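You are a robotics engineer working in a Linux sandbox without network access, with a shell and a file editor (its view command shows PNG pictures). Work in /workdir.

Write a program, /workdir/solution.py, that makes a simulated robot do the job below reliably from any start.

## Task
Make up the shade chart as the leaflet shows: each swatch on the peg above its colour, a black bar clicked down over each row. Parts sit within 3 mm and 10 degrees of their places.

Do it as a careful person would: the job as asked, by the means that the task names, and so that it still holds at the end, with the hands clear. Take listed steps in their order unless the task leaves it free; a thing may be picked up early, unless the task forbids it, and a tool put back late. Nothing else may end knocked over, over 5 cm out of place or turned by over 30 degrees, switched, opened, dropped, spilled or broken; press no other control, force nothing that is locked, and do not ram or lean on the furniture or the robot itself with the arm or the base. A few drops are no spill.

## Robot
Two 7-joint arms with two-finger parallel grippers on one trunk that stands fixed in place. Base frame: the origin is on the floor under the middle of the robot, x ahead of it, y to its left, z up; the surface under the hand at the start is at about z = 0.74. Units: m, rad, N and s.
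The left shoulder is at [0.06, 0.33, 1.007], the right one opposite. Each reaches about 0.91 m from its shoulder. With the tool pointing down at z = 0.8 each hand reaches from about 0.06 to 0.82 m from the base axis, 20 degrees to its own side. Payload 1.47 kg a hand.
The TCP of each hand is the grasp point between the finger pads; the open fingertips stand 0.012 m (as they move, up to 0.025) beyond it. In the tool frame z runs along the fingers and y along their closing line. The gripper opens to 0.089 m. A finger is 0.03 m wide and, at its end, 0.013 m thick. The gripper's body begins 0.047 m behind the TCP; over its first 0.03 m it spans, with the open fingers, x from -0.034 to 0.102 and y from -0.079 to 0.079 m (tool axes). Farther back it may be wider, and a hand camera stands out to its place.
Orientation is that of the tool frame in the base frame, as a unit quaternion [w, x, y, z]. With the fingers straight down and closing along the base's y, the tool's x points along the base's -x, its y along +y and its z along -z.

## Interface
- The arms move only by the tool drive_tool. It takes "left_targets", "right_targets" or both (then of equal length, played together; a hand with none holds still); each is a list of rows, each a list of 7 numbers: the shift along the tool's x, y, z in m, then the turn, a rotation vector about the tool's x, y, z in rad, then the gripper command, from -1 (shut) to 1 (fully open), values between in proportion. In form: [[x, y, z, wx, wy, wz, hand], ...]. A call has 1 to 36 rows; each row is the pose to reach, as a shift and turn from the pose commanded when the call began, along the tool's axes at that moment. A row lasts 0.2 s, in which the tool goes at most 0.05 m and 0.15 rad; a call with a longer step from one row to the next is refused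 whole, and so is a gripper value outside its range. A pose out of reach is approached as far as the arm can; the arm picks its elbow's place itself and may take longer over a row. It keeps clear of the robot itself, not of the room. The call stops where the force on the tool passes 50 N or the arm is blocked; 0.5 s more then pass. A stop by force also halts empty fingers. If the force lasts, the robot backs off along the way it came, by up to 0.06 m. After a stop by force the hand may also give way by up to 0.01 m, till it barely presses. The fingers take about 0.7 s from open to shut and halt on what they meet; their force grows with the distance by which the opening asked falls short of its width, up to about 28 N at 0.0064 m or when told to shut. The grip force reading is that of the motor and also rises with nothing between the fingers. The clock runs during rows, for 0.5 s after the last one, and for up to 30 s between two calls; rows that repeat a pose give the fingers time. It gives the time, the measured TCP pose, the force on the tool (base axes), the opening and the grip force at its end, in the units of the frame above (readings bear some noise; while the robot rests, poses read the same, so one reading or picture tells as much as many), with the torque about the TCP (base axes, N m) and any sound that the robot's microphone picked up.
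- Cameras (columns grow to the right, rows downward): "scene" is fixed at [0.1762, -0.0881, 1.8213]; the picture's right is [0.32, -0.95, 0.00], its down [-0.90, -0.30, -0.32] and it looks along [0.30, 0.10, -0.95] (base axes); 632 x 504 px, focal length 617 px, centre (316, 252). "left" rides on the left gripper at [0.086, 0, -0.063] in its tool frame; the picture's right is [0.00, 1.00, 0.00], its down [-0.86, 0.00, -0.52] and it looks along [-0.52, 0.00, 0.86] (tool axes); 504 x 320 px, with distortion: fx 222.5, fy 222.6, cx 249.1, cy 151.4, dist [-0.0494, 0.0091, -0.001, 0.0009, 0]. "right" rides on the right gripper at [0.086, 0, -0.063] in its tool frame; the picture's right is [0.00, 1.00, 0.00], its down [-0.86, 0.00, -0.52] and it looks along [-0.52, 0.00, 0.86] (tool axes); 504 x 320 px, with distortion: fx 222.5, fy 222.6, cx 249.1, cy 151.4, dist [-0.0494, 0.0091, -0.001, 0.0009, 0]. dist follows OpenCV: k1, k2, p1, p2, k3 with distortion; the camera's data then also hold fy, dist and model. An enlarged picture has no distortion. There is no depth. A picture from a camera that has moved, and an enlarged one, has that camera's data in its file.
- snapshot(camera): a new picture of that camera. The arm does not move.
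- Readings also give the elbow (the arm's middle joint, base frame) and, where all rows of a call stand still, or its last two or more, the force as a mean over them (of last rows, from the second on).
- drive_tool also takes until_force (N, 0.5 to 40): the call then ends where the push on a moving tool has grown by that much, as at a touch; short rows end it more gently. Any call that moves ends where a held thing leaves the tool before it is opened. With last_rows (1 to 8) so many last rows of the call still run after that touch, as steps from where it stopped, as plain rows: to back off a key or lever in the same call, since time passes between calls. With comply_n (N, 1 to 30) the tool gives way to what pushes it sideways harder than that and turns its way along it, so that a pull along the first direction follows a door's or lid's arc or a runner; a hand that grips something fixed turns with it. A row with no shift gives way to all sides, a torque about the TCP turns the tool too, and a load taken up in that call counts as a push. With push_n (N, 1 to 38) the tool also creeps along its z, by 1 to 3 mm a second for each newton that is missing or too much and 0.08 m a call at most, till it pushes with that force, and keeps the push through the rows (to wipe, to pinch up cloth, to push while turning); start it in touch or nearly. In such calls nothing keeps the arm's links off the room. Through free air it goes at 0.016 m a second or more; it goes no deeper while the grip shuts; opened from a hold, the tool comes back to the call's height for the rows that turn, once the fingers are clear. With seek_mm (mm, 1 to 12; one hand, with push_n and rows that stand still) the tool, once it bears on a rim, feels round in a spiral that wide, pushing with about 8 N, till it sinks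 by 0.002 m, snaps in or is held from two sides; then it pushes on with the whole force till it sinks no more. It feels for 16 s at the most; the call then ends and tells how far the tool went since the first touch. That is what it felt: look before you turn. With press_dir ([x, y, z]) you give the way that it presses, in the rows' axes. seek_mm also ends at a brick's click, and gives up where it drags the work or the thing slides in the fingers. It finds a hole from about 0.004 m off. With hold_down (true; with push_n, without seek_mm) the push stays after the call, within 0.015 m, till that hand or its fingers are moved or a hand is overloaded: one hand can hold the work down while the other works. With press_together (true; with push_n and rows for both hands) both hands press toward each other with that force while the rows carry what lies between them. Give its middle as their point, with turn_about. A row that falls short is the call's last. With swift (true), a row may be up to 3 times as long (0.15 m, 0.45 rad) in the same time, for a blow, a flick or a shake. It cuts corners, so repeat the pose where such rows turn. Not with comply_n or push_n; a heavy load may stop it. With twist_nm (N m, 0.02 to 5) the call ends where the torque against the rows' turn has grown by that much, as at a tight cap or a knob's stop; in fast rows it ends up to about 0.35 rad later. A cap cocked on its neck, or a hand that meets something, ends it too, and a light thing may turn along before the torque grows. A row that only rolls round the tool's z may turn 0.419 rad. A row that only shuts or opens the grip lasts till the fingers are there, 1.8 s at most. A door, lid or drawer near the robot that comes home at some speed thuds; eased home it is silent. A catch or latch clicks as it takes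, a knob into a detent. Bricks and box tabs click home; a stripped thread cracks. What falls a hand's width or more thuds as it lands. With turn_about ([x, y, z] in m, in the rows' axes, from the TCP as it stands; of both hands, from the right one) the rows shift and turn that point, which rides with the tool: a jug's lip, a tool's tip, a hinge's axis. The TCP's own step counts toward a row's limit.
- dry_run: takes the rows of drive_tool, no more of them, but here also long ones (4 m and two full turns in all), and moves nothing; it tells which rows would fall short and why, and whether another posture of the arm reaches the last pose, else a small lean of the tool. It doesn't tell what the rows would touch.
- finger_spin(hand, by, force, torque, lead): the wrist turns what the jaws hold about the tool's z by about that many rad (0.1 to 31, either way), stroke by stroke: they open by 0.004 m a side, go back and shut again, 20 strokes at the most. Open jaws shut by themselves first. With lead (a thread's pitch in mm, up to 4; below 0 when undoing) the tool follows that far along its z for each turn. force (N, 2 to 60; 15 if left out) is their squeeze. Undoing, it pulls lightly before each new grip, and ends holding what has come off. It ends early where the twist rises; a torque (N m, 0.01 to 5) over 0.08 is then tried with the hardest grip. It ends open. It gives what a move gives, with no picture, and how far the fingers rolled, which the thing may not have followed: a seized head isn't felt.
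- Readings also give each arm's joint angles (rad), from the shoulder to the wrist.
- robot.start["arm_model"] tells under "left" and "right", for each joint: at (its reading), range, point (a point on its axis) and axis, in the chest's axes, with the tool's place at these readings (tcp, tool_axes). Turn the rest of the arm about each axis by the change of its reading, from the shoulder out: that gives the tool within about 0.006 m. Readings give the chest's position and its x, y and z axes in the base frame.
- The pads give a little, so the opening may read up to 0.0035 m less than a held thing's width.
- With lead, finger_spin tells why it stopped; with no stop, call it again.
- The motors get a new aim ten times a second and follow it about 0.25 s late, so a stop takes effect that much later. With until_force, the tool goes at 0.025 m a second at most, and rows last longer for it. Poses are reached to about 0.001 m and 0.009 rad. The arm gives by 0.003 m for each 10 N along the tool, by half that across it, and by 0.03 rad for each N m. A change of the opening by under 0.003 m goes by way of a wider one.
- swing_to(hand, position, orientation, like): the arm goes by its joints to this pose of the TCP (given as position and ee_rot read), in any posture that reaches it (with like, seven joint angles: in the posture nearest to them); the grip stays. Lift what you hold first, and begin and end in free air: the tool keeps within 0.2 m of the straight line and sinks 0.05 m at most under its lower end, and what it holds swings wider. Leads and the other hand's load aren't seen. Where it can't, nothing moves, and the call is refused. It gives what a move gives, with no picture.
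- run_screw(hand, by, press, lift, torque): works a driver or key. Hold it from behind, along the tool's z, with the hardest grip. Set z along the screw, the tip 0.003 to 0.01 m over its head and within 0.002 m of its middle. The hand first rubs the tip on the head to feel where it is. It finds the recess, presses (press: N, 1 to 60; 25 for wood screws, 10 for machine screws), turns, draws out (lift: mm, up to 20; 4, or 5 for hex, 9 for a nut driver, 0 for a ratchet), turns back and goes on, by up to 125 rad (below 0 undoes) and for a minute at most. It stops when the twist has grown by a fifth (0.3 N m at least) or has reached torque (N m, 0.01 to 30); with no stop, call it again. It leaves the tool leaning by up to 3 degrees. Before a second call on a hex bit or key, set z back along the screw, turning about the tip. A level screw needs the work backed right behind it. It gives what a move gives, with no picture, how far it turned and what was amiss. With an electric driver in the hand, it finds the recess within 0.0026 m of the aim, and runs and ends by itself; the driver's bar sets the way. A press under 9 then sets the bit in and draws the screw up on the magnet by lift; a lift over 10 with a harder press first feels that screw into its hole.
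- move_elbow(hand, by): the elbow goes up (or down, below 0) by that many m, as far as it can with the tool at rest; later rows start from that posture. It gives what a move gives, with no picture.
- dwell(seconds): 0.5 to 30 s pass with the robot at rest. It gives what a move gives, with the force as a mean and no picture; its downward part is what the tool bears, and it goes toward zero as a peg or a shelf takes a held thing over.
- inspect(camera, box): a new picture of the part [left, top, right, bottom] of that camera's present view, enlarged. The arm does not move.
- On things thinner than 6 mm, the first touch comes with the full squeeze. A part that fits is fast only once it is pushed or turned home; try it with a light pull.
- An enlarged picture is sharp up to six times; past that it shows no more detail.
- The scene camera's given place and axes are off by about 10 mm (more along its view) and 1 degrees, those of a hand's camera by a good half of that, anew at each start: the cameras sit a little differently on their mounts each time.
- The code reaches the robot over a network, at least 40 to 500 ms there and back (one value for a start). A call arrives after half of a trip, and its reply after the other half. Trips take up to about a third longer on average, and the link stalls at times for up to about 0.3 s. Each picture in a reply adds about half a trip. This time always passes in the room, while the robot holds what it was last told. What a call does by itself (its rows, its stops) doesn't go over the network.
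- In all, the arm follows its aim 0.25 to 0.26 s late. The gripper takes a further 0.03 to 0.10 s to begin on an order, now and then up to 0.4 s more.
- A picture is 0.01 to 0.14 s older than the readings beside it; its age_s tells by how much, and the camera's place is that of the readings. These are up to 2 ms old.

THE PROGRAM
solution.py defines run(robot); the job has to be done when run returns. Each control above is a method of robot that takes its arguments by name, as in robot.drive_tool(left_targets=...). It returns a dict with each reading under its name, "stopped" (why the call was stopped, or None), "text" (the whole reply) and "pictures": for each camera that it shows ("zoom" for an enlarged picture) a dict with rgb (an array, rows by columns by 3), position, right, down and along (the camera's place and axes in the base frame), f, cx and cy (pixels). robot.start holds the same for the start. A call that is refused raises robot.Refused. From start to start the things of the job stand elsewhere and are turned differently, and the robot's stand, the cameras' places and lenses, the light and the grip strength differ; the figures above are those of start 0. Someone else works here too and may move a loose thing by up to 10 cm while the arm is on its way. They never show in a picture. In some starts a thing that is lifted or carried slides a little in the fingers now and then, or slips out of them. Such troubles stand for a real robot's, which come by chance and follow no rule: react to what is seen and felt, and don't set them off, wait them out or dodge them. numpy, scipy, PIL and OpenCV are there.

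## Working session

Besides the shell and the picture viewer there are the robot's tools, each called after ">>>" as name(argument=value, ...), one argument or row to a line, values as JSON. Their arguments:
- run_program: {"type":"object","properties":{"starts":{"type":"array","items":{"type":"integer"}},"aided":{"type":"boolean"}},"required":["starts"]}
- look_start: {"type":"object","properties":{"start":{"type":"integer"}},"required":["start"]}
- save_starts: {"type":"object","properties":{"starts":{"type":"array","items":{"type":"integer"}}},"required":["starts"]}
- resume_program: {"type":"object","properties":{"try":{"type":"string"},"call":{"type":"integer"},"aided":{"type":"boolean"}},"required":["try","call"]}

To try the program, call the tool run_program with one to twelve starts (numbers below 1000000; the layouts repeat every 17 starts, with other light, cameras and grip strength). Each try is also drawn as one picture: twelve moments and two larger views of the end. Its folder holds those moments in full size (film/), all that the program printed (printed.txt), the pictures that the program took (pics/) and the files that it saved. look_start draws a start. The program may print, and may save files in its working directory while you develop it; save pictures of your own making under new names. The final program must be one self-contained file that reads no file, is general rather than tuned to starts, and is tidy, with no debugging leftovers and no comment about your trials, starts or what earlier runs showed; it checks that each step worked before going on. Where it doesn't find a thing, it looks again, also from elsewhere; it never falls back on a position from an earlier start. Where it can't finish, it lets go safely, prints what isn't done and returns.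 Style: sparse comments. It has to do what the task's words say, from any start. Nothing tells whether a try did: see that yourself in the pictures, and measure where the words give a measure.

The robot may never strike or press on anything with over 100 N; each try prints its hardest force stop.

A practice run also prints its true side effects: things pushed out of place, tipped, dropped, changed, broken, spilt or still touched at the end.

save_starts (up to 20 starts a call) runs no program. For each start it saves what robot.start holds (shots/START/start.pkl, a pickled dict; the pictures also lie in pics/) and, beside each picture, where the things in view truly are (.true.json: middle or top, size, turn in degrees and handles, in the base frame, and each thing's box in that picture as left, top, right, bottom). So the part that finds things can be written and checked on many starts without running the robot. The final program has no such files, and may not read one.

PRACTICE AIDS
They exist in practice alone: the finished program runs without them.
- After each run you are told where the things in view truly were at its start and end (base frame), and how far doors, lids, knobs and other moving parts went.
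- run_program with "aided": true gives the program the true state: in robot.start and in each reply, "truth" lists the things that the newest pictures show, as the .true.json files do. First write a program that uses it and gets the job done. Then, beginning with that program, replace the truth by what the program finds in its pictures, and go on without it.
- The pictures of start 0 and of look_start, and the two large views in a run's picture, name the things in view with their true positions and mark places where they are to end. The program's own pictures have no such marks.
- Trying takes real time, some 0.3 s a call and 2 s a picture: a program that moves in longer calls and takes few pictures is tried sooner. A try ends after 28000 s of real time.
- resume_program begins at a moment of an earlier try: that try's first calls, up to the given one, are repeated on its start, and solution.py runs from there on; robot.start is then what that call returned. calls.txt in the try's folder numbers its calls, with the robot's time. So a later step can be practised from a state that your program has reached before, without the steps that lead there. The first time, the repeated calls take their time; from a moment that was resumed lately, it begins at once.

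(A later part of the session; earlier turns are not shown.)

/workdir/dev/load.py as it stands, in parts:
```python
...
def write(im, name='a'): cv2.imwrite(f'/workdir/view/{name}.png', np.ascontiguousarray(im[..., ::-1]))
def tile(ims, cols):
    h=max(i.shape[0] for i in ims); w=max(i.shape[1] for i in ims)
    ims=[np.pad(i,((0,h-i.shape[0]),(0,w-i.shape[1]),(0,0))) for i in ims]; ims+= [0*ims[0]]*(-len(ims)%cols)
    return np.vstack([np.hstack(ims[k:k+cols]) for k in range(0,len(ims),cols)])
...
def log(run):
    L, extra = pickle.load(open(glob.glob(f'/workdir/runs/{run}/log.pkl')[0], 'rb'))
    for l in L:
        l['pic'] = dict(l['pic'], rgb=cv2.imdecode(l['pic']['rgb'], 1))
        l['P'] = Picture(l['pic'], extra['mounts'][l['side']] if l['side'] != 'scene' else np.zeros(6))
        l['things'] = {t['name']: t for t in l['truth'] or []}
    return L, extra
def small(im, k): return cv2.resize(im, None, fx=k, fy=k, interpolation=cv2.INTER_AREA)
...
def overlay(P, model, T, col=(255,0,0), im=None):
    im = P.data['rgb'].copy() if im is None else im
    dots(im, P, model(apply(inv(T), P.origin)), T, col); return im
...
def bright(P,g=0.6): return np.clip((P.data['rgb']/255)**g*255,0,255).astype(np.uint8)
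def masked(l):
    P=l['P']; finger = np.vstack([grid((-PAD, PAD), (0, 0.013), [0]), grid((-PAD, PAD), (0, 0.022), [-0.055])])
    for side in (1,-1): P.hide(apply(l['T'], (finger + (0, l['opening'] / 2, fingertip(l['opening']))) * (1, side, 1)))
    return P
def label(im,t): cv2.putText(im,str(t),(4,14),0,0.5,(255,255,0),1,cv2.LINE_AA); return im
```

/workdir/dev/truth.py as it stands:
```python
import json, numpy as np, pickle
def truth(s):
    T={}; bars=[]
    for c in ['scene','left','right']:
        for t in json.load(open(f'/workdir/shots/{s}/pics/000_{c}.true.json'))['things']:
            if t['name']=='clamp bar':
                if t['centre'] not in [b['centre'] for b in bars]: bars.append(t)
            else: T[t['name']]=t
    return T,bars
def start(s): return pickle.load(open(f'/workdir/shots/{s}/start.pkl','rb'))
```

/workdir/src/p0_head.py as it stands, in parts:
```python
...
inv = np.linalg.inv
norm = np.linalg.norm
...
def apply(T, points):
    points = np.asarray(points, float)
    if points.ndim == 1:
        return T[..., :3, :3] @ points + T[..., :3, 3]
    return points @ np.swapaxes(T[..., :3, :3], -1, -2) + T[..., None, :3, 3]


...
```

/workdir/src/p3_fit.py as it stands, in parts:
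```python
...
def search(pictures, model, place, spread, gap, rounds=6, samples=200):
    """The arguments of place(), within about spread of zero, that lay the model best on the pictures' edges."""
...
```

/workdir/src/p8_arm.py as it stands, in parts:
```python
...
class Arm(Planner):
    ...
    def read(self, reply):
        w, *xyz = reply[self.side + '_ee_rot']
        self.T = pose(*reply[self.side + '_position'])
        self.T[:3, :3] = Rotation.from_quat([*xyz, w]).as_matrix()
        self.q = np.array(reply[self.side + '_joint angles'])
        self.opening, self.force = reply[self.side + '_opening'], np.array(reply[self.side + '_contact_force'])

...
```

```bash
cd /workdir; ls -la runs/023*/log.pkl; echo; tail -16 runs/023_start0/debug.txt | cut -c1-220; echo; sed -n 8,22p runs/023_start0/debug.txt | cut -c1-220; echo; sed -n 195,240p runs/023_start5/debug.txt | grep -v "match<review" | cut -c1-220
```

```text
-rw-r--r-- 1 agent agent 31164776 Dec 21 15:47 runs/023_start0/log.pkl
-rw-r--r-- 1 agent agent 35095392 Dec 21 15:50 runs/023_start11/log.pkl
-rw-r--r-- 1 agent agent 33147569 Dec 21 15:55 runs/023_start14/log.pkl
-rw-r--r-- 1 agent agent 33780877 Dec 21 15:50 runs/023_start7/log.pkl
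-rw-r--r-- 1 agent agent 39100956 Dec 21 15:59 runs/023_start9/log.pkl

[624 p130]   descend hover_over_seat to 22.0 F [-0.2  0.9 -0.8] off [ 0.9 -0.7] 
[625 p131]   fit follow_board<board_stays q 0.69 shift [0.6 0.1 0. ] [0.  0.  0.1] true shade d [ 0.8 -0.   0. ] yaw 0.4 tilt 0
[625 p131]   fit follow_board<board_stays q 0.69 shift [4.7 0.7 0. ] [0. 0. 0.] true shade d [ 0.8 -0.   0. ] yaw 0.4 tilt 0
[626 p132]   fit measure_hold<hover_over_seat q 0.95 shift [1.1 0.6 0.2] [-0.   0.3  0. ] true clamp d [-0.5 -0.9  1.4] yaw 0.4 tilt 1
[633 p132] NOTE drive_tool ['slide', 'descend', 'put_on'] ['heard: snap'] 
[633 p132]   descend put_on to -0.7 F [ 0.2  1.9 -2.4] off [-0.3 -0.3] heard: snap
[638 p133]   fit fit_bar<match q 0.52 shift [-0.8  0.3  0.7] [-0.   0.6 -0. ] true clamp d [-0.4 -1.   0.1] yaw 0.5 tilt 0
[638 p133] click_down
[639 p134]   fit follow_board<board_stays q 0.97 shift [-0.7 -0.4  0. ] [0.  0.  0.1] true shade d [ 1.5 -0.6  0. ] yaw 0.4 tilt 0
[647 p134]   descend click_down to -0.1 F [-0.8  0.2  1.6] off [0.4 0.1] heard: snap
[655 p134]   descend click_down to -0.0 F [-0.3  0.1  0.9] off [-0.1 -0.1] heard: snap
[659 p135]   fit follow_board<board_stays q 0.98 shift [-0.2  0.4  0. ] [0. 0. 0.] true shade d [ 1.7 -1.   0. ] yaw 0.4 tilt 0
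[668 p135]   descend click_down to -0.0 F [ 0.3 -0.7  2.1] off [ 0.7 -0.8] heard: snap
[679 p135] NOTE drive_tool ['slide', 'descend', 'click_down'] ['stopped in row 1 (right hand): the force on the tool passed its limit at 50 N (the readings are from after the stop); the commanded pose is now the measured
[679 p135]   descend click_down to -0.0 F [-0.7 -1.3  1.5] off [0.8 0.1] heard: snap
[681 p135] --- done True

[40 p18] surveyed swatch 1:[0.752 0.274 0.74 ] swatch 2:[0.485 0.072 0.74 ] swatch 3:[0.411 0.256 0.74 ] swatch 4:[0.654 0.141 0.74 ] swatch 5:[0.55  0.222 0.74 ] swatch 6:[0.433 0.374 0.74 ] swatch 7:[0.499 0.293 0.74 ]
[40 p18] --- done False
[40 p18] === swatch 1 effort 1 t=124.8
[40 p18] handle swatch 1 to_seat True at [0.7524 0.274  0.74  ] up [0. 0. 1.]
[40 p18] chose left seat least penalty 0.0
[42 p19]   fit match<pick_up q 0.87 shift [-0.3  0.3 -0.1] [ 0.1  0.2 -0. ] true black d [-0.1  0.  -0. ] yaw -0.6 tilt 0
[47 p19]   descend pick_up to 0.5 F [ 0.8 -0.8  0.2] off [-0.7  0.4] 
[48 p19] TROUBLE in pick_up Lost the fingers closed to 0.000 m
[48 p19] let_go
[51 p19] --- done False
[51 p19] === swatch 1 effort 4 t=142.7
[51 p19] survey leads [array([0.7496, 0.2735])]
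[51 p19] review
[54 p20]   fit follow_board<look_at_board q 0.96 shift [0.2 0.1 0. ] [ 0.  0. -0.] true shade d [0.2 1.1 0. ] yaw 0.2 tilt 0
[68 p27] surveyed swatch 1:[0.816 0.31  0.74 ] swatch 2:[0.485 0.072 0.74 ] swatch 3:[0.41  0.257 0.74 ] swatch 4:[0.654 0.141 0.74 ] swatch 5:[0.549 0.222 0.74 ] swatch 6:[0.433 0.373 0.74 ] swatch 7:[0.5   0.294 0.74 ]

[363 p88]   fit match<pick_up q 0.93 shift [-0.1  0.1 -0.1] [ 0.1  0.2 -0.3] true white d [-0.2  0.   0.8] yaw -0.4 tilt 0
[368 p88]   descend pick_up to 0.5 F [0.2 1.1 0. ] off [ 1.1 -0.5] 
[369 p88] picked left seat opening 0.0161 held [-3.7  0.  29.9] lean 11 cam side -1.0
[369 p88] put_on
[369 p88] hover_over_seat
[373 p89]   fit follow_board<board_stays q 0.97 shift [-0.6 -2.6  0. ] [0. 0. 0.] true shade d [0.1 0.5 0. ] yaw 0.4 tilt 0
[374 p89]   descend hover_over_seat to 20.9 F [ 0.   0.1 -0.1] off [-1.5  1.2] 
[375 p90]   fit follow_board<board_stays q 0.91 shift [-0.1  0.3  0. ] [0.  0.  0.1] true shade d [0.2 0.3 0. ] yaw 0.4 tilt 0
[376 p91]   fit measure_hold<hover_over_seat q 0.72 shift [-0.4  0.   0.1] [-0.   0.1 -0.1] true white d [-0.2  0.6  0.8] yaw -0.3 tilt 3
[381 p91]   descend put_on to 7.3 F [-0.2  0.3 -0.3] off [0.2 0. ] 
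[381 p91] hover_over_seat
[385 p92]   fit follow_board<board_stays q 0.96 shift [-0.1  0.1  0. ] [ 0.   0.  -0.1] true shade d [0.3 0.1 0. ] yaw 0.4 tilt 0
[386 p92]   descend hover_over_seat to 22.1 F [-0.2  0.3  0.1] off [-0.4 -1.2] 
[387 p93]   fit follow_board<board_stays q 0.94 shift [ 0.  -0.2  0. ] [0. 0. 0.] true shade d [0.2 0.3 0. ] yaw 0.4 tilt 0
[388 p94]   fit measure_hold<hover_over_seat q 0.67 shift [ 0.9 -0.1 -0. ] [ 0.  -2.5  0.1] true white d [-1.1  0.   2. ] yaw -0.8 tilt 3
[392 p94]   descend put_on to 10.0 F [0.5 0.5 0. ] off [0.5 0.2] 
[392 p94] hover_over_seat
[396 p95]   fit follow_board<board_stays q 0.96 shift [0.6 0.6 0. ] [ 0.  0. -0.] true shade d [-0.3 -0.3  0. ] yaw 0.5 tilt 0
[397 p95]   descend hover_over_seat to 21.2 F [0.3 0.5 0.2] off [-0.9  2.6] 
[398 p96]   fit follow_board<board_stays q 0.91 shift [-0.4 -0.7  0. ] [0. 0. 0.] true shade d [0.  0.3 0. ] yaw 0.4 tilt 0
[399 p97]   fit measure_hold<hover_over_seat q 0.72 shift [-0.3  0.  -0.1] [0.  2.1 0.2] true white d [-0.5  0.2  1. ] yaw -0.8 tilt 4
[403 p97]   descend put_on to 9.7 F [ 0.  -0.4  0.6] off [ 0.3 -1.5] 
[403 p97] hover_over_seat
[407 p98]   fit follow_board<board_stays q 0.95 shift [-0.9 -0.1  0. ] [0.  0.  0.1] true shade d [0.9 0.4 0. ] yaw 0.4 tilt 0
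[408 p98]   descend hover_over_seat to 19.4 F [ 0.   0.8 -0.4] off [-0.6  0.7] 
[409 p99]   fit follow_board<board_stays q 0.95 shift [0.5 0.1 0. ] [ 0.   0.  -0.1] true shade d [0.4 0.3 0. ] yaw 0.4 tilt 0
[410 p100]   fit measure_hold<hover_over_seat q 0.71 shift [-0.2  0.  -0. ] [-0.   0.6 -0.1] true white d [-0.9  0.8  1.3] yaw -0.5 tilt 3
[415 p100]   descend put_on to 7.8 F [-0.4  1.9  0.5] off [-0.   0.1] 
[415 p100] hover_over_seat
[419 p101]   fit follow_board<board_stays q 0.96 shift [0.3 0.1 0. ] [0. 0. 0.] true shade d [0.1 0.2 0. ] yaw 0.4 tilt 0
[420 p101]   descend hover_over_seat to 19.7 F [-0.3 -0.2 -0.3] off [ 0.1 -0. ] 
[421 p102]   fit follow_board<board_stays q 0.94 shift [-0.3  0.1  0. ] [0. 0. 0.] true shade d [0.4 0.2 0. ] yaw 0.4 tilt 0
[422 p103]   fit measure_hold<hover_over_seat q 0.73 shift [-0.6  0.1  0.1] [-0.  -0.2 -0. ] true white d [-0.6  0.1  1.3] yaw -0.6 tilt 2
[427 p103]   descend put_on to 6.6 F [ 0.5 -0.3 -0.2] off [-0.1  0.2] 
[427 p103] TROUBLE in put_on Trouble it does not go onto its seat
[427 p103] let_go
[427 p103] set_down
[434 p103]   descend set_down to -0.1 F [-0.8  0.2 -0.9] off [1.2 0.6] 
[437 p103] --- done False
[437 p103] === swatch 4 effort 4 t=636.4
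[437 p103] survey leads [array([0.6281, 0.1417])]
[437 p103] review
[440 p104]   fit follow_board<look_at_board q 0.97 shift [0.4 0.8 0. ] [0.  0.  0.1] true shade d [ 0.  -0.6  0. ] yaw 0.4 tilt 0
```

```bash
cd /workdir; sed -n 38,58p runs/023_start7/debug.txt | cut -c1-420; echo; sed -n 250,320p runs/023_start7/debug.txt | grep -v "match<review" | cut -c1-220; tail -12 runs/023_start0/calls.txt | cut -c1-250
```

```text
[83 p25]   fit measure_hold<hover_over_seat q 0.87 shift [-0.6  0.3  0.1] [ 0.   1.3 -0. ] true brown d [ 0.5 -0.   1.3] yaw -0.2 tilt 1
[90 p25]   descend put_on to -0.3 F [ 0.3 -0.4  1.6] off [ 0.2 -0. ] 
[95 p26]   fit match<put_on q 0.97 shift [-0.5  0.1 -0.2] [-0.1 -0.3  0.7] true brown d [0.9 0.4 0.8] yaw -0.6 tilt 0
[95 p26] --- done True
[95 p26] === swatch 3 effort 0 t=185.0
[95 p26] handle swatch 3 to_seat True at [0.3198 0.2464 0.74  ] up [0. 0. 1.]
[95 p26] chose left seat least penalty 0.0
[95 p26] REFUSED swing_to it found no way there; nothing moved {'hand': 'left', 'position': [0.31807257937728933, 0.27647262431721453, 0.8296443605892151], 'orientation': [0.26669586494710296, 0.6710208143955891, -0.6309583294623698, 0.28371811494871535], 'like': [-1.5788979925406004, -0.6269358566143852, 1.2150461484247321, 2.8018372886795486, 1.2249950986752758, 1.5378141481758503, -2.7873395088630266]}
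[96 p26] REFUSED swing_to it found no way there; nothing moved {'hand': 'left', 'position': [0.31807257937728933, 0.27647262431721453, 0.8296443605892151], 'orientation': [0.26669586494710296, 0.6710208143955891, -0.6309583294623698, 0.28371811494871535], 'like': [-1.5788979925406004, -0.6269358566143852, 1.2150461484247321, 2.8018372886795486, 1.2249950986752758, 1.5378141481758503, -2.7873395088630266]}
[97 p26] REFUSED swing_to it found no way there; nothing moved {'hand': 'left', 'position': [0.31807257937728933, 0.27647262431721453, 0.8296443605892151], 'orientation': [0.26669586494710296, 0.6710208143955891, -0.6309583294623698, 0.28371811494871535], 'like': [-1.5788979925406004, -0.6269358566143852, 1.2150461484247321, 2.8018372886795486, 1.2249950986752758, 1.5378141481758503, -2.7873395088630266]}
[99 p27]   fit match<pick_up q 0.93 shift [-0.2 -0.4 -0.2] [0.  0.2 0.6] true beige d [0.5 1.3 0.2] yaw -0.1 tilt 0
[104 p27]   descend pick_up to 0.5 F [ 1.3  0.4 -0.5] off [0. 0.] 
[105 p27] picked left seat opening 0.016 held [-18.4   0.   24.4] lean 54 cam side 0.6
[105 p27] put_on
[105 p27] hover_over_seat
[116 p28]   fit follow_board<board_stays q 0.91 shift [-0.7 -0.5  0. ] [0.  0.  0.1] true shade d [0.1 0.2 0. ] yaw -0.0 tilt 0
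[117 p28]   descend hover_over_seat to 19.3 F [ 0.6 -0.2 -0.6] off [0.8 1. ] 
[118 p29]   fit follow_board<board_stays q 0.77 shift [ 0.2 -0.   0. ] [ 0.  0. -0.] true shade d [-0.1  0.3  0. ] yaw 0.0 tilt 0
[118 p29]   fit follow_board<board_stays q 0.77 shift [ 0.1 -0.1  0. ] [0. 0. 0.] true shade d [-0.1  0.2  0. ] yaw 0.0 tilt 0
[119 p30]   fit measure_hold<hover_over_seat q 1.00 shift [-0.3  0.4 -0.1] [ 0.   0.4 -0. ] true beige d [0.2 0.2 0.1] yaw -0.9 tilt 0
[126 p30]   descend put_on to 0.6 F [-0.6  1.   1.8] off [0.4 0.4] 

[427 p93] picked right seat opening 0.014 held [-39.6   0.   26.9] lean 0 cam side -1.0
[427 p93] put_on
[427 p93] hover_over_seat
[432 p94]   fit follow_board<board_stays q 0.95 shift [ 1. -2.  0.] [0. 0. 0.] true shade d [-0.9  0.9  0. ] yaw -0.0 tilt 0
[433 p94]   descend hover_over_seat to 22.4 F [-0.3  0.1  0. ] off [-1.  -0.2] 
[434 p95]   fit follow_board<board_stays q 0.93 shift [-0.1 -0.5  0. ] [0. 0. 0.] true shade d [-0.8  1.5  0. ] yaw -0.0 tilt 0
[435 p96]   fit measure_hold<hover_over_seat q 0.72 shift [-1.  -0.5  1.4] [ 0.  -2.1  0.2] true clamp d [0.9 0.4 0.1] yaw -0.1 tilt 0
[442 p96]   descend put_on to 0.4 F [-1.7  1.5  2.9] off [ 0.4 -0.1] 
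[443 p96] NOTE drive_tool ['grip', 'release', 'put_on'] ['heard: snap'] 
[447 p97]   fit fit_bar<match q 0.78 shift [ 0.8  0.2 -1.4] [-0.  -0.4  0.1] true clamp d [0.4 0.3 2.4] yaw -0.1 tilt 0
[447 p97] click_down
[448 p98]   fit follow_board<board_stays q 0.97 shift [-0.1  0.5  0. ] [ 0.  0. -0.] true shade d [-0.7  1.   0. ] yaw -0.0 tilt 0
[457 p98]   descend click_down to 0.3 F [-0.1 -0.5  1. ] off [-0.3 -0.1] heard: snap
[467 p98]   descend click_down to 0.1 F [-8.6 -4.8 16. ] off [-0.   0.1] heard: snap
[471 p99]   fit follow_board<board_stays q 0.98 shift [ 0.7 -0.3  0. ] [0.  0.  0.1] true shade d [-1.4  1.3  0. ] yaw -0.1 tilt 0
[481 p99]   descend click_down to -0.2 F [-12.8  -6.4  27.4] off [0.3 0.1] heard: snap
[492 p99]   descend click_down to -0.1 F [-10.7  -9.2  28.2] off [ 0.4 -0.4] heard: snap
[494 p99] --- done True
[494 p99] === bar 2 effort 0 t=744.5
[494 p99] survey leads []
[497 p100]   fit follow_board<look_at_board q 0.97 shift [-1.9  0.5  0. ] [0. 0. 0.] true shade d [0.5 0.7 0. ] yaw -0.1 tilt 0
[505 p104]   fit fit_bar<find_bars q 0.53 shift [ 0.6 -0.2  0.3] [ 0.1 -0.1  0.3] true clamp d [-0.2  0.  -0.8] yaw -0.3 tilt 0
[505 p104]   fit fit_bar<find_bars q 0.61 shift [-0.   0.1  1.6] [ 0.2 -1.3  0.3] true clamp d [-0.6 -0.3 -0.1] yaw -0.3 tilt 0
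[505 p104]   fit fit_bar<find_bars q 0.50 shift [ 0.3 -1.1  0.8] [-0.1 -0.1 -0.3] true clamp d [-1.8  7.1 19.4] yaw 4.6 tilt 0
[505 p104]   fit fit_bar<find_bars q 0.61 shift [0.1 0.1 1.4] [ 0.2 -1.3  0.3] true clamp d [-0.6 -0.3 -0.1] yaw -0.3 tilt 0
[505 p104]   fit fit_bar<find_bars q 0.52 shift [ 0.9 -0.2  0.3] [ 0.1 -0.1  0.3] true clamp d [-0.2  0.  -0.8] yaw -0.3 tilt 0
[505 p104]   fit fit_bar<find_bars q 0.53 shift [1.2 0.5 1.2] [ 0.1  1.1 -0.1] true clamp d [-0.2  0.  -0.8] yaw -0.3 tilt 0
[505 p104]   fit fit_bar<find_bars q 0.52 shift [ 0.8 -0.2  0.3] [ 0.1 -0.2  0.3] true clamp d [-0.2  0.  -0.8] yaw -0.3 tilt 0
[505 p104]   fit fit_bar<find_bars q 0.61 shift [0.2 0.1 1.7] [ 0.2 -1.3  0.3] true clamp d [-0.6 -0.3 -0.1] yaw -0.3 tilt 0
[505 p104]   fit fit_bar<find_bars q 0.62 shift [-0.6 -0.1  1.6] [-0.2 -0.   0.1] true clamp d [ 0.6  0.3 -0.1] yaw -0.3 tilt 0
[505 p104]   fit fit_bar<find_bars q 0.53 shift [ 0.6 -0.2  0.3] [ 0.1 -0.1  0.3] true clamp d [-0.2  0.  -0.8] yaw -0.3 tilt 0
[505 p104]   fit fit_bar<find_bars q 0.62 shift [-0.4 -0.4  1.6] [-0.2 -0.  -0. ] true clamp d [ 0.6  0.3 -0.1] yaw -0.3 tilt 0
[505 p104] review
[508 p105]   fit follow_board<look_at_board q 0.99 shift [0.6 1.2 0. ] [ 0.   0.  -0.1] true shade d [-0.1 -0.5  0. ] yaw -0.0 tilt 0
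[510 p107] surveyed bar 2:[0.631 0.005 0.747] bar 3:[ 0.481 -0.252  0.75 ]
[510 p107] --- done False
[510 p107] === bar 2 effort 1 t=792.2
[510 p107] handle bar 2 to_seat True at [0.6311 0.0046 0.7472] up [-0.172  -0.0019  0.9851]
[510 p107] chose left seat least penalty 14.0
[512 p108]   fit fit_bar<match q 0.33 shift [-1.8 -1.8 -0.2] [ 0.   0.1 -0.9] true clamp d [-0.1  8.9 19.5] yaw 5.5 tilt 0
[512 p108] TROUBLE in pick_up Lost it no longer lies as it did
[512 p108] let_go
[512 p108] --- done False
[512 p108] === bar 2 effort 4 t=801.8
[512 p108] survey leads [array([0.6311, 0.0046])]
[516 p109]   fit follow_board<look_at_board q 0.99 shift [ 0.9 -0.2  0. ] [0.  0.  0.1] true shade d [-0.9 -0.3  0. ] yaw -0.1 tilt 0
[525 p113]   fit fit_bar<find_bars q 0.75 shift [-0.8  1.1  1.3] [-0.2  0.1  0.1] true clamp d [0.1 1.1 0.2] yaw -0.1 tilt 0
[525 p113]   fit fit_bar<find_bars q 0.61 shift [-0.   0.7  1.9] [-0.2  0.1 -0. ] true clamp d [-0.4  0.1  2.6] yaw 0.0 tilt 0
[525 p113]   fit fit_bar<find_bars q 0.75 shift [-0.4 -0.1  0.9] [-0.2 -0.4  0.4] true clamp d [-0.2  0.1 -0.6] yaw 1.0 tilt 0
[525 p113]   fit fit_bar<find_bars q 0.57 shift [-0.4  1.2  3.7] [-0.2 -0.   0.1] true clamp d [-0.5  0.3  2.8] yaw -0.1 tilt 0
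[525 p113]   fit fit_bar<find_bars q 0.61 shift [-0.5  1.1  2. ] [-0.2  0.1 -0. ] true clamp d [-0.3  0.1  2.5] yaw 0.0 tilt 0
[534 p117]   fit fit_bar<find_bars q 0.55 shift [-0.4 -0.7  0.3] [ 0.1 -0.2  0.1] true clamp d [-0.5  0.4 -0.8] yaw -0.1 tilt 0
[534 p117]   fit fit_bar<find_bars q 0.58 shift [0.1 0.4 1.4] [ 0.1 -0.   0.2] true clamp d [-0.6  0.3  0.1] yaw -0.2 tilt 0
[534 p117]   fit fit_bar<find_bars q 0.58 shift [ 0.2 -0.6 -0.4] [0.1 0.  0.2] true clamp d [-0.6  0.2 -0.1] yaw -0.2 tilt 0
[534 p117]   fit fit_bar<find_bars q 0.55 shift [-0.1 -0.7  0.3] [ 0.1 -0.2  0.1] true clamp d [-0.5  0.4 -0.8] yaw -0.1 tilt 0
[534 p117]   fit fit_bar<find_bars q 0.55 shift [-0.4 -0.7  0.3] [ 0.1 -0.2  0.1] true clamp d [-0.5  0.4 -0.8] yaw -0.1 tilt 0
[534 p117]   fit fit_bar<find_bars q 0.58 shift [0.1 0.4 1.4] [ 0.1 -0.   0.2] true clamp d [-0.6  0.3  0.1] yaw -0.2 tilt 0
[534 p117]   fit fit_bar<find_bars q 0.58 shift [-0.3 -0.6  0.8] [ 0.1 -1.3  0.2] true clamp d [-0.6  0.3  0. ] yaw -0.2 tilt 0
[534 p117]   fit fit_bar<find_bars q 0.54 shift [-0.6 -0.7  0.3] [ 0.1 -0.2  0.1] true clamp d [-0.5  0.4 -0.8] yaw -0.1 tilt 0
[534 p117]   fit fit_bar<find_bars q 0.57 shift [-0.5  0.5 -0.4] [-0.1 -0.   0.1] true clamp d [ 0.6 -0.2 -0.1] yaw -0.2 tilt 0
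[534 p117]   fit fit_bar<find_bars q 0.54 shift [-0.6 -0.7  0.3] [ 0.1 -0.2  0.1] true clamp d [-0.5  0.4 -0.8] yaw -0.1 tilt 0
[534 p117]   fit fit_bar<find_bars q 0.57 shift [-0.1  0.3  1.5] [-0.1  0.  -0.1] true clamp d [ 0.6 -0.3 -0. ] yaw -0.2 tilt 0
[534 p117] review
671 1016.0 s swing_to
672 1019.0 s drive_tool
673 1019.8 s drive_tool
674 1020.6 s drive_tool
675 1021.6 s drive_tool
676 1022.4 s drive_tool
677 1023.1 s drive_tool
678 1023.9 s drive_tool
679 1025.1 s drive_tool
680 1025.9 s drive_tool
681 1027.1 s drive_tool
682 1031.7 s swing_to
```

```bash
cd /workdir; grep -h "descend put_on" runs/02[123]*/debug.txt | awk '{print int($6+0.5)}' | sort -n | uniq -c | tr '\n' ';'; echo; for r in runs/02[123]*/; do echo $r; grep -n "descend put_on" $r/debug.txt | awk '$6>1.9' | cut -c1-120; done; echo; sed -n 130,152p runs/023_start9/debug.txt | cut -c1-200; echo; for r in runs/02[123]*/; do echo $r; grep "descend click_down\|=== bar" $r/debug.txt | awk '/===/{printf "| "} /descend/{n=gsub(/snap/,"snap"); printf "%s:%d ", $6, n}'; echo; done
```

```text
      1 -1;    106 0;     40 1;      5 2;      1 3;      1 4;      2 6;      6 7;      6 8;      6 9;      6 10;      5 11;      5 12;
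runs/021_start10/
23:[58 p21]   descend put_on to 9.5 F [-0.4  0.  -0.1] off [-0.  0.] 
30:[70 p24]   descend put_on to 10.6 F [ 1.1 -0.2  0.6] off [ 1.1 -1.1] 
86:[164 p42]   descend put_on to 6.9 F [ 0.7 -0.6 -0.3] off [ 0.4 -0.2] 
93:[175 p45]   descend put_on to 8.4 F [ 0.5 -0.2  0.4] off [-0.1  0.3] 
runs/021_start2/
23:[62 p22]   descend put_on to 3.9 F [-0.2  0.8 -0.9] off [-1.  -0.7] 
38:[88 p27]   descend put_on to 7.3 F [ 0.4 -0.3 -0.4] off [-0.5 -0.2] 
44:[100 p30]   descend put_on to 10.6 F [-0.9  0.7  0.5] off [ 0.4 -0.3] 
68:[138 p38]   descend put_on to 10.0 F [-0.5  0.4 -0.5] off [0.1 0. ] 
76:[150 p41]   descend put_on to 5.8 F [ 0.6 -0.5  0.3] off [-0.2 -0. ] 
187:[355 p81]   descend put_on to 8.7 F [-0.1  0.4 -0.8] off [-0.6  0.1] 
194:[367 p84]   descend put_on to 11.2 F [ 0.2 -0.5  0.8] off [0.1 0.3] 
200:[380 p87]   descend put_on to 3.3 F [0.2 0.3 1.1] off [-0.   0.1] 
216:[409 p92]   descend put_on to 2.2 F [-1.9 -0.4  0. ] off [-0.6  0.5] 
runs/021_start6/
148:[296 p78]   descend put_on to 12.2 F [-0.6 -0.1  0.8] off [0.3 0.2] 
155:[307 p81]   descend put_on to 12.0 F [ 1.  -0.6  0.9] off [-0.1 -0.8] 
162:[318 p84]   descend put_on to 12.2 F [-0.2  0.8  1.5] off [-0.5 -0.1] 
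168:[329 p87]   descend put_on to 12.3 F [-0.1 -0.4  1.3] off [0.3 0. ] 
175:[339 p90]   descend put_on to 12.3 F [-0.3 -0.4  0.2] off [-0.2  0. ] 
runs/021_start8/
165:[353 p86]   descend put_on to 8.8 F [-1.4  0.6  0.9] off [-0.5  0.7] 
173:[365 p89]   descend put_on to 10.6 F [0.3 0.3 0.5] off [ 0.4 -0.3] 
213:[431 p102]   descend put_on to 10.3 F [ 0.4 -1.   0.7] off [ 0.6 -0. ] 
221:[443 p105]   descend put_on to 10.6 F [-0.2 -0.1 -0.5] off [ 1.2 -0.7] 
runs/022_start1/
249:[584 p164]   descend put_on to 7.5 F [ 0.2 -1.1  0.1] off [-0.7  0.3] 
256:[596 p167]   descend put_on to 9.1 F [-0.1  0.2  1.3] off [ 1.1 -0.1] 
runs/022_start14/
runs/023_start0/
runs/023_start11/
147:[288 p71]   descend put_on to 7.6 F [-2.4  1.2  0.9] off [-1.4 -0.4] 
272:[484 p113]   descend put_on to 2.0 F [ 1.7  0.  -0.5] off [0.1 0.1] heard: snap
runs/023_start14/
runs/023_start5/
151:[291 p69]   descend put_on to 6.9 F [-1.1 -0.1  0.9] off [-0.8  0.1] 
157:[303 p72]   descend put_on to 9.0 F [ 0.1  0.2 -0.2] off [ 1.1 -0. ] 
204:[381 p91]   descend put_on to 7.3 F [-0.2  0.3 -0.3] off [0.2 0. ] 
210:[392 p94]   descend put_on to 10.0 F [0.5 0.5 0. ] off [0.5 0.2] 
216:[403 p97]   descend put_on to 9.7 F [ 0.  -0.4  0.6] off [ 0.3 -1.5] 
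222:[415 p100]   descend put_on to 7.8 F [-0.4  1.9  0.5] off [-0.   0.1] 
228:[427 p103]   descend put_on to 6.6 F [ 0.5 -0.3 -0.2] off [-0.1  0.2] 
411:[733 p167]   descend put_on to 8.8 F [ 0.1 -0.9  0.7] off [-1.   0.2] 
419:[745 p170]   descend put_on to 7.5 F [-1.9 -1.5 -0.1] off [-0.6 -0.7] 
427:[757 p173]   descend put_on to 10.0 F [ 0.6  0.4 -0.6] off [ 0.6 -0.2] 
435:[769 p176]   descend put_on to 8.9 F [-0.2  0.2  0.2] off [-0.2 -0.3] 
443:[781 p179]   descend put_on to 5.6 F [-2.1 -2.8 -0.1] off [-0.4 -0.1] 
runs/023_start7/
105:[205 p45]   descend put_on to 7.0 F [ 0.1 -0.1  0.4] off [-0.1  0. ] 
runs/023_start9/
123:[248 p63]   descend put_on to 7.8 F [-2.8 -0.6  1.2] off [-0.9 -0.5] 

[267 p67]   fit match<put_on q 0.94 shift [0.1 0.1 0.5] [ 0.2  0.  -0. ] true red d [ 0.5  0.7 -0.2] yaw -0.1 tilt 0
[267 p67] --- done True
[267 p67] === swatch 6 effort 0 t=544.3
[267 p67] handle swatch 6 to_seat True at [0.6283 0.2587 0.74  ] up [0. 0. 1.]
[267 p67] chose left seat least penalty 0.2
[270 p68]   fit match<pick_up q 0.92 shift [-0.4  1.   0.1] [ 0.  -0.1 -0.5] true orange d [-0.1 -1.2 -0.1] yaw -0.4 tilt 0
[275 p68]   descend pick_up to -0.2 F [0.9 0.3 0.3] off [1.  0.3] 
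[276 p68] picked left seat opening 0.016 held [ 6.9  0.  27.9] lean 9 cam side -1.0
[276 p68] put_on
[276 p68] hover_over_seat
[282 p69]   fit follow_board<board_stays q 0.83 shift [0.3 1.7 0. ] [0.  0.  0.1] true shade d [ 0.4 -0.9  0. ] yaw -0.2 tilt 0
[283 p69]   descend hover_over_seat to 19.8 F [-0.6  0.2 -0.4] off [ 0.5 -1.3] 
[284 p70]   fit follow_board<board_stays q 0.80 shift [ 0.4 -0.   0. ] [ 0.  0. -0.] true shade d [ 0.1 -0.9  0. ] yaw -0.2 tilt 0
[285 p71]   fit measure_hold<hover_over_seat q 0.77 shift [ 0.3  1.3 -0.3] [-0.  -3.4  0.1] true orange d [ 0.4 -0.9 -0.8] yaw -0.4 tilt 4
[292 p71]   descend put_on to 1.0 F [-0.2  1.   0.9] off [0.2 0.3] 
[295 p71] NOTE drive_tool ['slide', 'rise', 'release'] ['left hand out of reach, approached as far as the arm can: row 1 (row 1: the arm is stretched; short by 0.013 m and 0.0 rad)'] 
[297 p71] NOTE drive_tool ['slide', 'rise', 'take_turn'] ['left hand out of reach, approached as far as the arm can: row 2 (row 2: the arm is stretched; short by 0.01 m and 0.0 rad)'] 
[299 p72]   fit match<put_on q 0.90 shift [ 0.2 -0.3  0.3] [ 0.1 -0.3  1. ] true orange d [-0.5 -0.3  0.1] yaw -1.1 tilt 0
[299 p72] --- done True
[299 p72] === swatch 7 effort 0 t=599.4
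[299 p72] handle swatch 7 to_seat True at [0.7584 0.2065 0.74  ] up [0. 0. 1.]
[299 p72] chose left seat least penalty 0.3
[301 p73]   fit match<pick_up q 0.93 shift [-0.4  0.7  0. ] [ 0.1  0.1 -0.5] true yellow d [ 0.5  0.9 -0. ] yaw -1.3 tilt 0

runs/021_start10/
| | | | -0.3:1 -0.3:1 -0.2:1 -0.4:1 | | -0.5:1 -0.3:1 -0.4:1 -0.4:1 | | -0.5:1 -0.4:1 -0.7:1 -0.3:1 
runs/021_start2/
| | | | -0.3:1 -0.3:1 -0.3:1 -0.2:1 | | 0.1:1 -0.2:1 -0.2:1 -0.3:1 | | 0.2:1 -0.1:1 -0.1:1 -0.4:1 
runs/021_start6/

runs/021_start8/
| | 0.2:1 0.1:1 -0.2:1 -0.2:1 | | 0.3:1 0.1:1 0.1:1 0.1:1 | | 0.2:1 0.1:1 0.1:1 -0.1:1 
runs/022_start1/
| | | | 0.3:1 0.2:1 -0.0:1 0.2:1 
runs/022_start14/
| | | | -0.1:1 -0.3:1 -0.2:1 -0.3:1 
runs/023_start0/
| | -0.2:1 -0.2:1 -0.3:1 -0.2:1 | | -0.1:1 -0.0:1 -0.1:1 -0.3:1 | | -0.1:1 -0.0:1 -0.0:1 -0.0:1 
runs/023_start11/
| | -0.0:1 -0.3:1 -0.3:1 -0.2:1 | | -0.2:1 -0.3:1 -0.2:1 -0.1:1 | | -0.0:1 -0.0:1 -0.1:1 -0.4:1 
runs/023_start14/
| | -0.0:1 -0.2:1 -0.5:1 -0.4:1 | | -0.2:1 -0.1:1 -0.3:1 -0.3:1 | | -0.1:1 -0.2:1 -0.4:1 -0.3:1 
runs/023_start5/
| | -0.4:1 -0.4:1 -0.7:1 -0.7:1 | | -0.5:1 -0.6:1 -0.6:1 -0.6:1 | | -0.5:1 -0.5:1 -0.6:1 -0.6:1 
runs/023_start7/
| | 0.3:1 0.1:1 -0.2:1 -0.1:1 | | | | 0.2:1 0.2:1 -0.1:1 -0.0:1 | | 0.4:1 -0.1:1 -0.0:1 -0.0:1 
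runs/023_start9/
| | -0.2:1 -0.2:1 -0.5:1 -0.2:1 | | 0.1:1 -0.2:1 -0.1:1 -0.2:1 | | -0.3:1 -0.2:1 -0.2:1 -0.2:1 
```

```bash
cd /workdir/dev; export OPENBLAS_NUM_THREADS=1; cat > w1.py <<'E'
exec(open('load.py').read())
L,e=log('023_start7')
F=[f for f in e['fits'] if f['stack'][1]=='find_bars' and 104 in f['pics']]
ims=[]
for k in (101,102,103,104):
    P=masked(L[k]); im=bright(P,0.7)
    ims.append(label(im,k))
for k in (101,102,103,104):
    P=masked(L[k]); im=bright(P,0.7)
    for f in F:
        if f['q']>0.49: overlay(P,bar_model,f['T'],im=im)
    ims.append(label(im,k))
print(ims[0].shape)
write(tile([small(i,0.75) for i in ims],4)[:, :])
write(tile(ims[:4],2),'b')
E
python w1.py
```

```text
(319, 504, 3)
```

View /workdir/view/b.png

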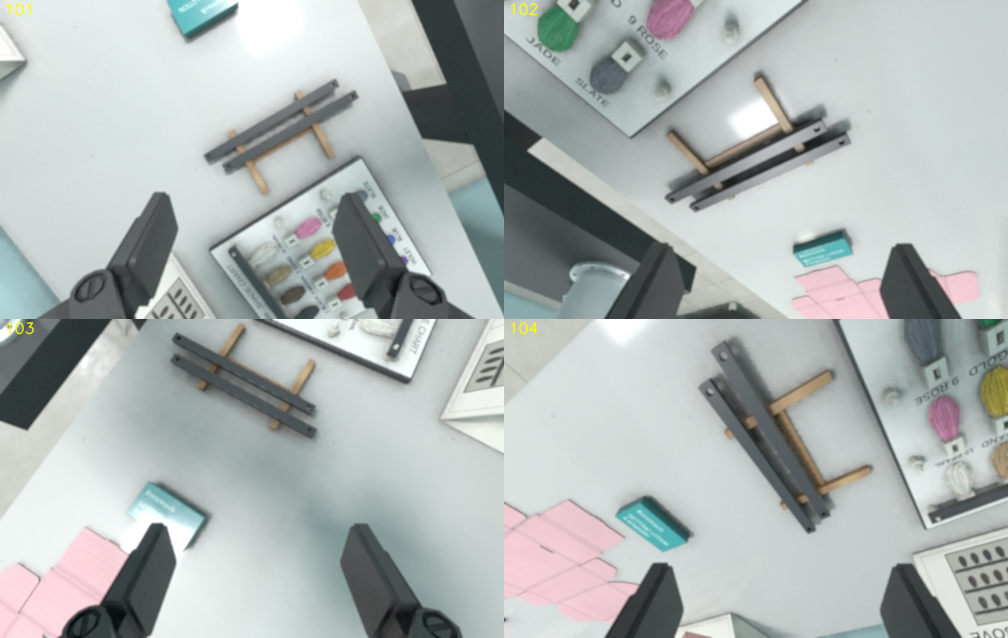

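```bash
cd /workdir; sed -n 96,112p runs/023_start7/debug.txt | cut -c1-170; sed -n 116,130p runs/023_start9/debug.txt | cut -c1-170; cp solution.py /tmp/keep.py; cat > solution.py <<'E'
import numpy as np
from scipy.spatial.transform import Rotation
def run(robot):
    r = robot.start
    side = min(('left', 'right'), key=lambda s: r[s + '_position'][2])
    for k in range(9):
        w, *xyz = r[side + '_ee_rot']
        R = Rotation.from_quat([*xyz, w])
        d = R.inv().apply([0, 0, -0.0015])
        r = robot.drive_tool(**{side + '_targets': [[*d, 0, 0, 0, -1]] * 3})
        print(r[side + '_position'], r[side + '_contact_force'], r[side + '_wrist_torque'], r['stopped'])
        if r[side + '_contact_force'][2] > 14: break
E
```

```text
[192 p42]   descend pick_up to 0.8 F [ 0.1  0.7 -0.3] off [0.2 0.4] 
[193 p42] picked left seat opening 0.0159 held [ 2.1  0.  27.8] lean 1 cam side -1.0
[193 p42] put_on
[193 p42] hover_over_seat
[197 p43]   fit follow_board<board_stays q 0.92 shift [-0.2  0.3  0. ] [ 0.  0. -0.] true shade d [ 0.8 -1.3  0. ] yaw 0.0 tilt 0
[198 p43]   descend hover_over_seat to 20.3 F [ 0.4  0.2 -0.3] off [-0.2 -0.3] 
[199 p44]   fit follow_board<board_stays q 0.78 shift [ 0.7 -0.5  0. ] [0.  0.  0.1] true shade d [ 0.1 -0.8  0. ] yaw -0.1 tilt 0
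[199 p44]   fit follow_board<board_stays q 0.78 shift [ 0.3 -0.5  0. ] [0.  0.  0.2] true shade d [ 0.  -0.8  0. ] yaw -0.1 tilt 0
[200 p45]   fit measure_hold<hover_over_seat q 0.89 shift [-1.3  1.1 -0. ] [ 0.  -0.5  0.3] true orange d [ 0.9 -0.4  0.5] yaw -0.5 tilt 1
[205 p45]   descend put_on to 7.0 F [ 0.1 -0.1  0.4] off [-0.1  0. ] 
[205 p45] hover_over_seat
[209 p46]   fit follow_board<board_stays q 0.92 shift [-0.7 -0.   0. ] [ 0.   0.  -0.1] true shade d [ 0.8 -0.8  0. ] yaw -0.0 tilt 0
[210 p46]   descend hover_over_seat to 18.6 F [ 0.4 -0.9 -1. ] off [0.9 0.7] 
[211 p47]   fit follow_board<board_stays q 0.88 shift [0.4 0.1 0. ] [0. 0. 0.] true shade d [ 0.4 -0.9  0. ] yaw -0.0 tilt 0
[212 p48]   fit measure_hold<hover_over_seat q 0.87 shift [ 0.3 -0.3 -0. ] [0.  0.  0.3] true orange d [ 1.2 -0.7  0.8] yaw -0.3 tilt 1
[219 p48]   descend put_on to 0.2 F [1.9 0.1 3.9] off [0.8 0.6] 
[224 p49]   fit match<put_on q 0.92 shift [-0.7  0.4  0.2] [0.  0.2 0.1] true orange d [ 0.7 -0.9  0.3] yaw -1.1 tilt 0
[235 p60] picked right seat opening 0.016 held [ 6.5  0.  27.9] lean 9 cam side -1.0
[235 p60] put_on
[235 p60] hover_over_seat
[240 p61]   fit follow_board<board_stays q 0.96 shift [-0.4  0.4  0. ] [0.  0.  0.1] true shade d [0.5 0.5 0. ] yaw -0.1 tilt 0
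[241 p61]   descend hover_over_seat to 19.6 F [0.6 0.1 0.1] off [0.7 0.2] 
[242 p62]   fit follow_board<board_stays q 0.92 shift [-0.3 -0.1  0. ] [ 0.  0. -0.] true shade d [0.8 0.6 0. ] yaw -0.1 tilt 0
[243 p63]   fit measure_hold<hover_over_seat q 0.88 shift [ 0.1 -1.1 -0.3] [-0.  -3.   0.3] true red d [ 1.9  1.3 -0.9] yaw -0.2 tilt 4
[248 p63]   descend put_on to 7.8 F [-2.8 -0.6  1.2] off [-0.9 -0.5] 
[248 p63] hover_over_seat
[252 p64]   fit follow_board<board_stays q 0.97 shift [ 0.2 -0.   0. ] [0.  0.  0.1] true shade d [0.5 0.7 0. ] yaw -0.2 tilt 0
[253 p64]   descend hover_over_seat to 20.9 F [-0.2  0.8 -0.2] off [-0.2 -0.5] 
[254 p65]   fit follow_board<board_stays q 0.92 shift [-0.2 -0.1  0. ] [ 0.  0. -0.] true shade d [0.7 0.8 0. ] yaw -0.1 tilt 0
[255 p66]   fit measure_hold<hover_over_seat q 0.85 shift [ 0.1 -0.   0. ] [-0.   0.3  0. ] true red d [ 1.6  1.2 -0.7] yaw -0.3 tilt 1
[262 p66]   descend put_on to 1.7 F [-1.4  0.2  3.6] off [0.1 0. ] 
[267 p67]   fit match<put_on q 0.94 shift [0.1 0.1 0.5] [ 0.2  0.  -0. ] true red d [ 0.5  0.7 -0.2] yaw -0.1 tilt 0
```

>>> resume_program(
  try="023_start7",
  call=205,
)

```text
start 7: the program ran to its end; ended at 342 s after 9 calls; force stops 0; side effects: shade orange is still touched; picture: runs/024_start7/film.png
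truly, at the start (base frame, m): shade board middle [0.52, 0.0, 0.759], turned -86.0 degrees; black swatch middle [0.41, 0.342, 0.746], turned 132.0 degrees; brown swatch middle [0.503, 0.235, 0.746], turned 131.0 degrees; beige swatch middle [0.319, 0.269, 0.746], turned -176.0 degrees; white swatch middle [0.668, 0.26, 0.746], turned -169.0 degrees; red swatch middle [0.51, 0.317, 0.746], turned 13.0 degrees; orange swatch middle [0.74, 0.404, 0.746], turned 95.0 degrees; yellow swatch middle [0.598, 0.311, 0.746], turned -121.0 degrees; pink swatch middle [0.592, 0.192, 0.746], turned -126.0 degrees; purple swatch middle [0.325, 0.183, 0.746], turned 174.0 degrees; blue swatch middle [0.411, 0.468, 0.746], turned 104.0 degrees; green swatch middle [0.539, 0.447, 0.746], turned 46.0 degrees; grey swatch middle [0.416, 0.252, 0.746], turned 98.0 degrees; clamp bar middle [0.456, -0.338, 0.744], turned -149.0 degrees; clamp bar middle [0.463, -0.223, 0.754], turned 180.0 degrees; clamp bar middle [0.48, -0.252, 0.754], turned 0.0 degrees
truly, at the end (base frame, m): shade board middle [0.52, 0.0, 0.759], turned -86.0 degrees; black swatch middle [0.596, 0.074, 0.76], turned -86.0 degrees; brown swatch middle [0.599, 0.029, 0.76], turned -86.0 degrees; beige swatch middle [0.602, -0.018, 0.76], turned -86.0 degrees; white swatch middle [0.605, -0.064, 0.76], turned -86.0 degrees; red swatch middle [0.51, 0.069, 0.76], turned -86.0 degrees; orange swatch middle [0.514, 0.022, 0.76], turned -86.0 degrees; yellow swatch middle [0.598, 0.311, 0.746], turned -121.0 degrees; pink swatch middle [0.592, 0.192, 0.746], turned -126.0 degrees; purple swatch middle [0.325, 0.183, 0.746], turned 174.0 degrees; blue swatch middle [0.411, 0.468, 0.746], turned 104.0 degrees; green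 swatch middle [0.539, 0.447, 0.746], turned 46.0 degrees; grey swatch middle [0.416, 0.252, 0.746], turned 98.0 degrees; clamp bar middle [0.456, -0.338, 0.744], turned -149.0 degrees; clamp bar middle [0.463, -0.223, 0.754], turned 180.0 degrees; clamp bar middle [0.48, -0.252, 0.754], turned 0.0 degrees
[0.5399, 0.025, 0.7836] [-0.8, -0.8, 0.7] [0.02, 0.0, 0.05] None
[0.5399, 0.025, 0.7837] [-0.7, 0.0, 0.5] [0.0, 0.01, -0.01] None
[0.5398, 0.0243, 0.7822] [-0.3, 0.1, 1.3] [0.01, -0.03, 0.03] None
[0.5398, 0.0242, 0.7822] [-0.9, 0.9, 5.3] [0.1, 0.04, 0.01] None
[0.5398, 0.0242, 0.7822] [0.8, 1.4, 4.6] [0.07, 0.02, 0.03] None
[0.5399, 0.0242, 0.7822] [-1.2, 2.6, 7.3] [0.09, 0.09, -0.04] None
[0.54, 0.0241, 0.7821] [-3.2, 2.5, 10.1] [0.13, 0.14, 0.01] None
[0.54, 0.0241, 0.7821] [-3.1, 3.3, 12.3] [0.15, 0.13, -0.02] None
[0.5401, 0.0241, 0.7821] [-5.1, 3.6, 15.7] [0.19, 0.23, -0.01] None
```

```bash
cd /workdir; cp /tmp/keep.py solution.py; python - <<'E'
import re,glob,collections
import numpy as np
for name in ('fit_bar<find_bars','fit_bar<match','match<pick_up','measure_hold<hover','match<put_on','match<review','follow_board<board_stays','follow_board<look_at','examine<'):
    good=[];bad=[]
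    for f in glob.glob('runs/02[123]*/debug.txt'):
        for l in open(f):
            if 'fit '+name in l:
                m=re.search(r'q ([\d.]+).*true \w+ d \[([^\]]*)\] yaw (\S+)',l)
                if not m: continue
                q=float(m[1]); d=np.array(m[2].split(),float)
                (good if np.linalg.norm(d)<4.5 else bad).append(q)
    print(name,len(good),np.percentile(good,[0,2,10,50]).round(2) if good else '','bad',sorted(bad)[-12:],len(bad))
E
grep -h "fit_bar<match" runs/02[123]*/debug.txt | awk '$6<0.62' | cut -c1-150
```

```text
fit_bar<find_bars 171 [0.52 0.53 0.55 0.64] bad [0.5, 0.5, 0.51, 0.51, 0.53, 0.53, 0.53, 0.53, 0.53, 0.53, 0.54, 0.56] 16
fit_bar<match 62 [0.52 0.53 0.59 0.78] bad [0.33] 1
match<pick_up 175 [0.78 0.85 0.89 0.93] bad [] 0
measure_hold<hover 210 [0.45 0.64 0.73 0.84] bad [0.83] 1
match<put_on 126 [0.77 0.84 0.87 0.92] bad [0.62] 1
match<review 496 [0.76 0.8  0.85 0.93] bad [] 0
follow_board<board_stays 552 [0.27 0.55 0.65 0.88] bad [0.13, 0.2, 0.35, 0.36, 0.4, 0.44, 0.54, 0.66, 0.72] 9
follow_board<look_at 133 [0.8  0.86 0.95 0.97] bad [0.18, 0.96] 2
examine< 134 [0.58 0.77 0.81 0.89] bad [] 0
[656 p174]   fit fit_bar<match q 0.59 shift [1.4 0.2 1.6] [-0.  -0.3 -0. ] true clamp d [ 0.6 -0.4 -1.4] yaw -0.1 tilt 0
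[515 p118]   fit fit_bar<match q 0.53 shift [ 2.  -0.   1.7] [-0.   0.  -0.1] true clamp d [-2.8  0.9 -0.8] yaw -0.2 tilt 0
[637 p173]   fit fit_bar<match q 0.58 shift [ 3.  -0.1  1.8] [ 0.  -0.1 -0. ] true clamp d [-3.4 -0.7 -1.5] yaw -0.2 tilt 0
[638 p133]   fit fit_bar<match q 0.52 shift [-0.8  0.3  0.7] [-0.   0.6 -0. ] true clamp d [-0.4 -1.   0.1] yaw 0.5 tilt 0
[464 p110]   fit fit_bar<match q 0.55 shift [-2.2 -0.2  1.6] [ 0.   0.1 -0. ] true clamp d [ 2.3 -0.1 -1.8] yaw 0.5 tilt 0
[645 p139]   fit fit_bar<match q 0.59 shift [ 1.1 -0.6  0.4] [ 0.  -0.2 -0.1] true clamp d [-1.8 -0.2 -0.9] yaw 0.5 tilt 0
[579 p131]   fit fit_bar<match q 0.55 shift [ 2.5 -0.   1.7] [ 0.  -0.3  0.1] true clamp d [-2.9 -0.8 -1.3] yaw -0.2 tilt 0
[853 p190]   fit fit_bar<match q 0.60 shift [ 0.3 -0.9  0.7] [ 0.  -0.1 -0.1] true clamp d [-1.4  0.4 -0.1] yaw -0.3 tilt 0
[512 p108]   fit fit_bar<match q 0.33 shift [-1.8 -1.8 -0.2] [ 0.   0.1 -0.9] true clamp d [-0.1  8.9 19.5] yaw 5.5 tilt 0
```

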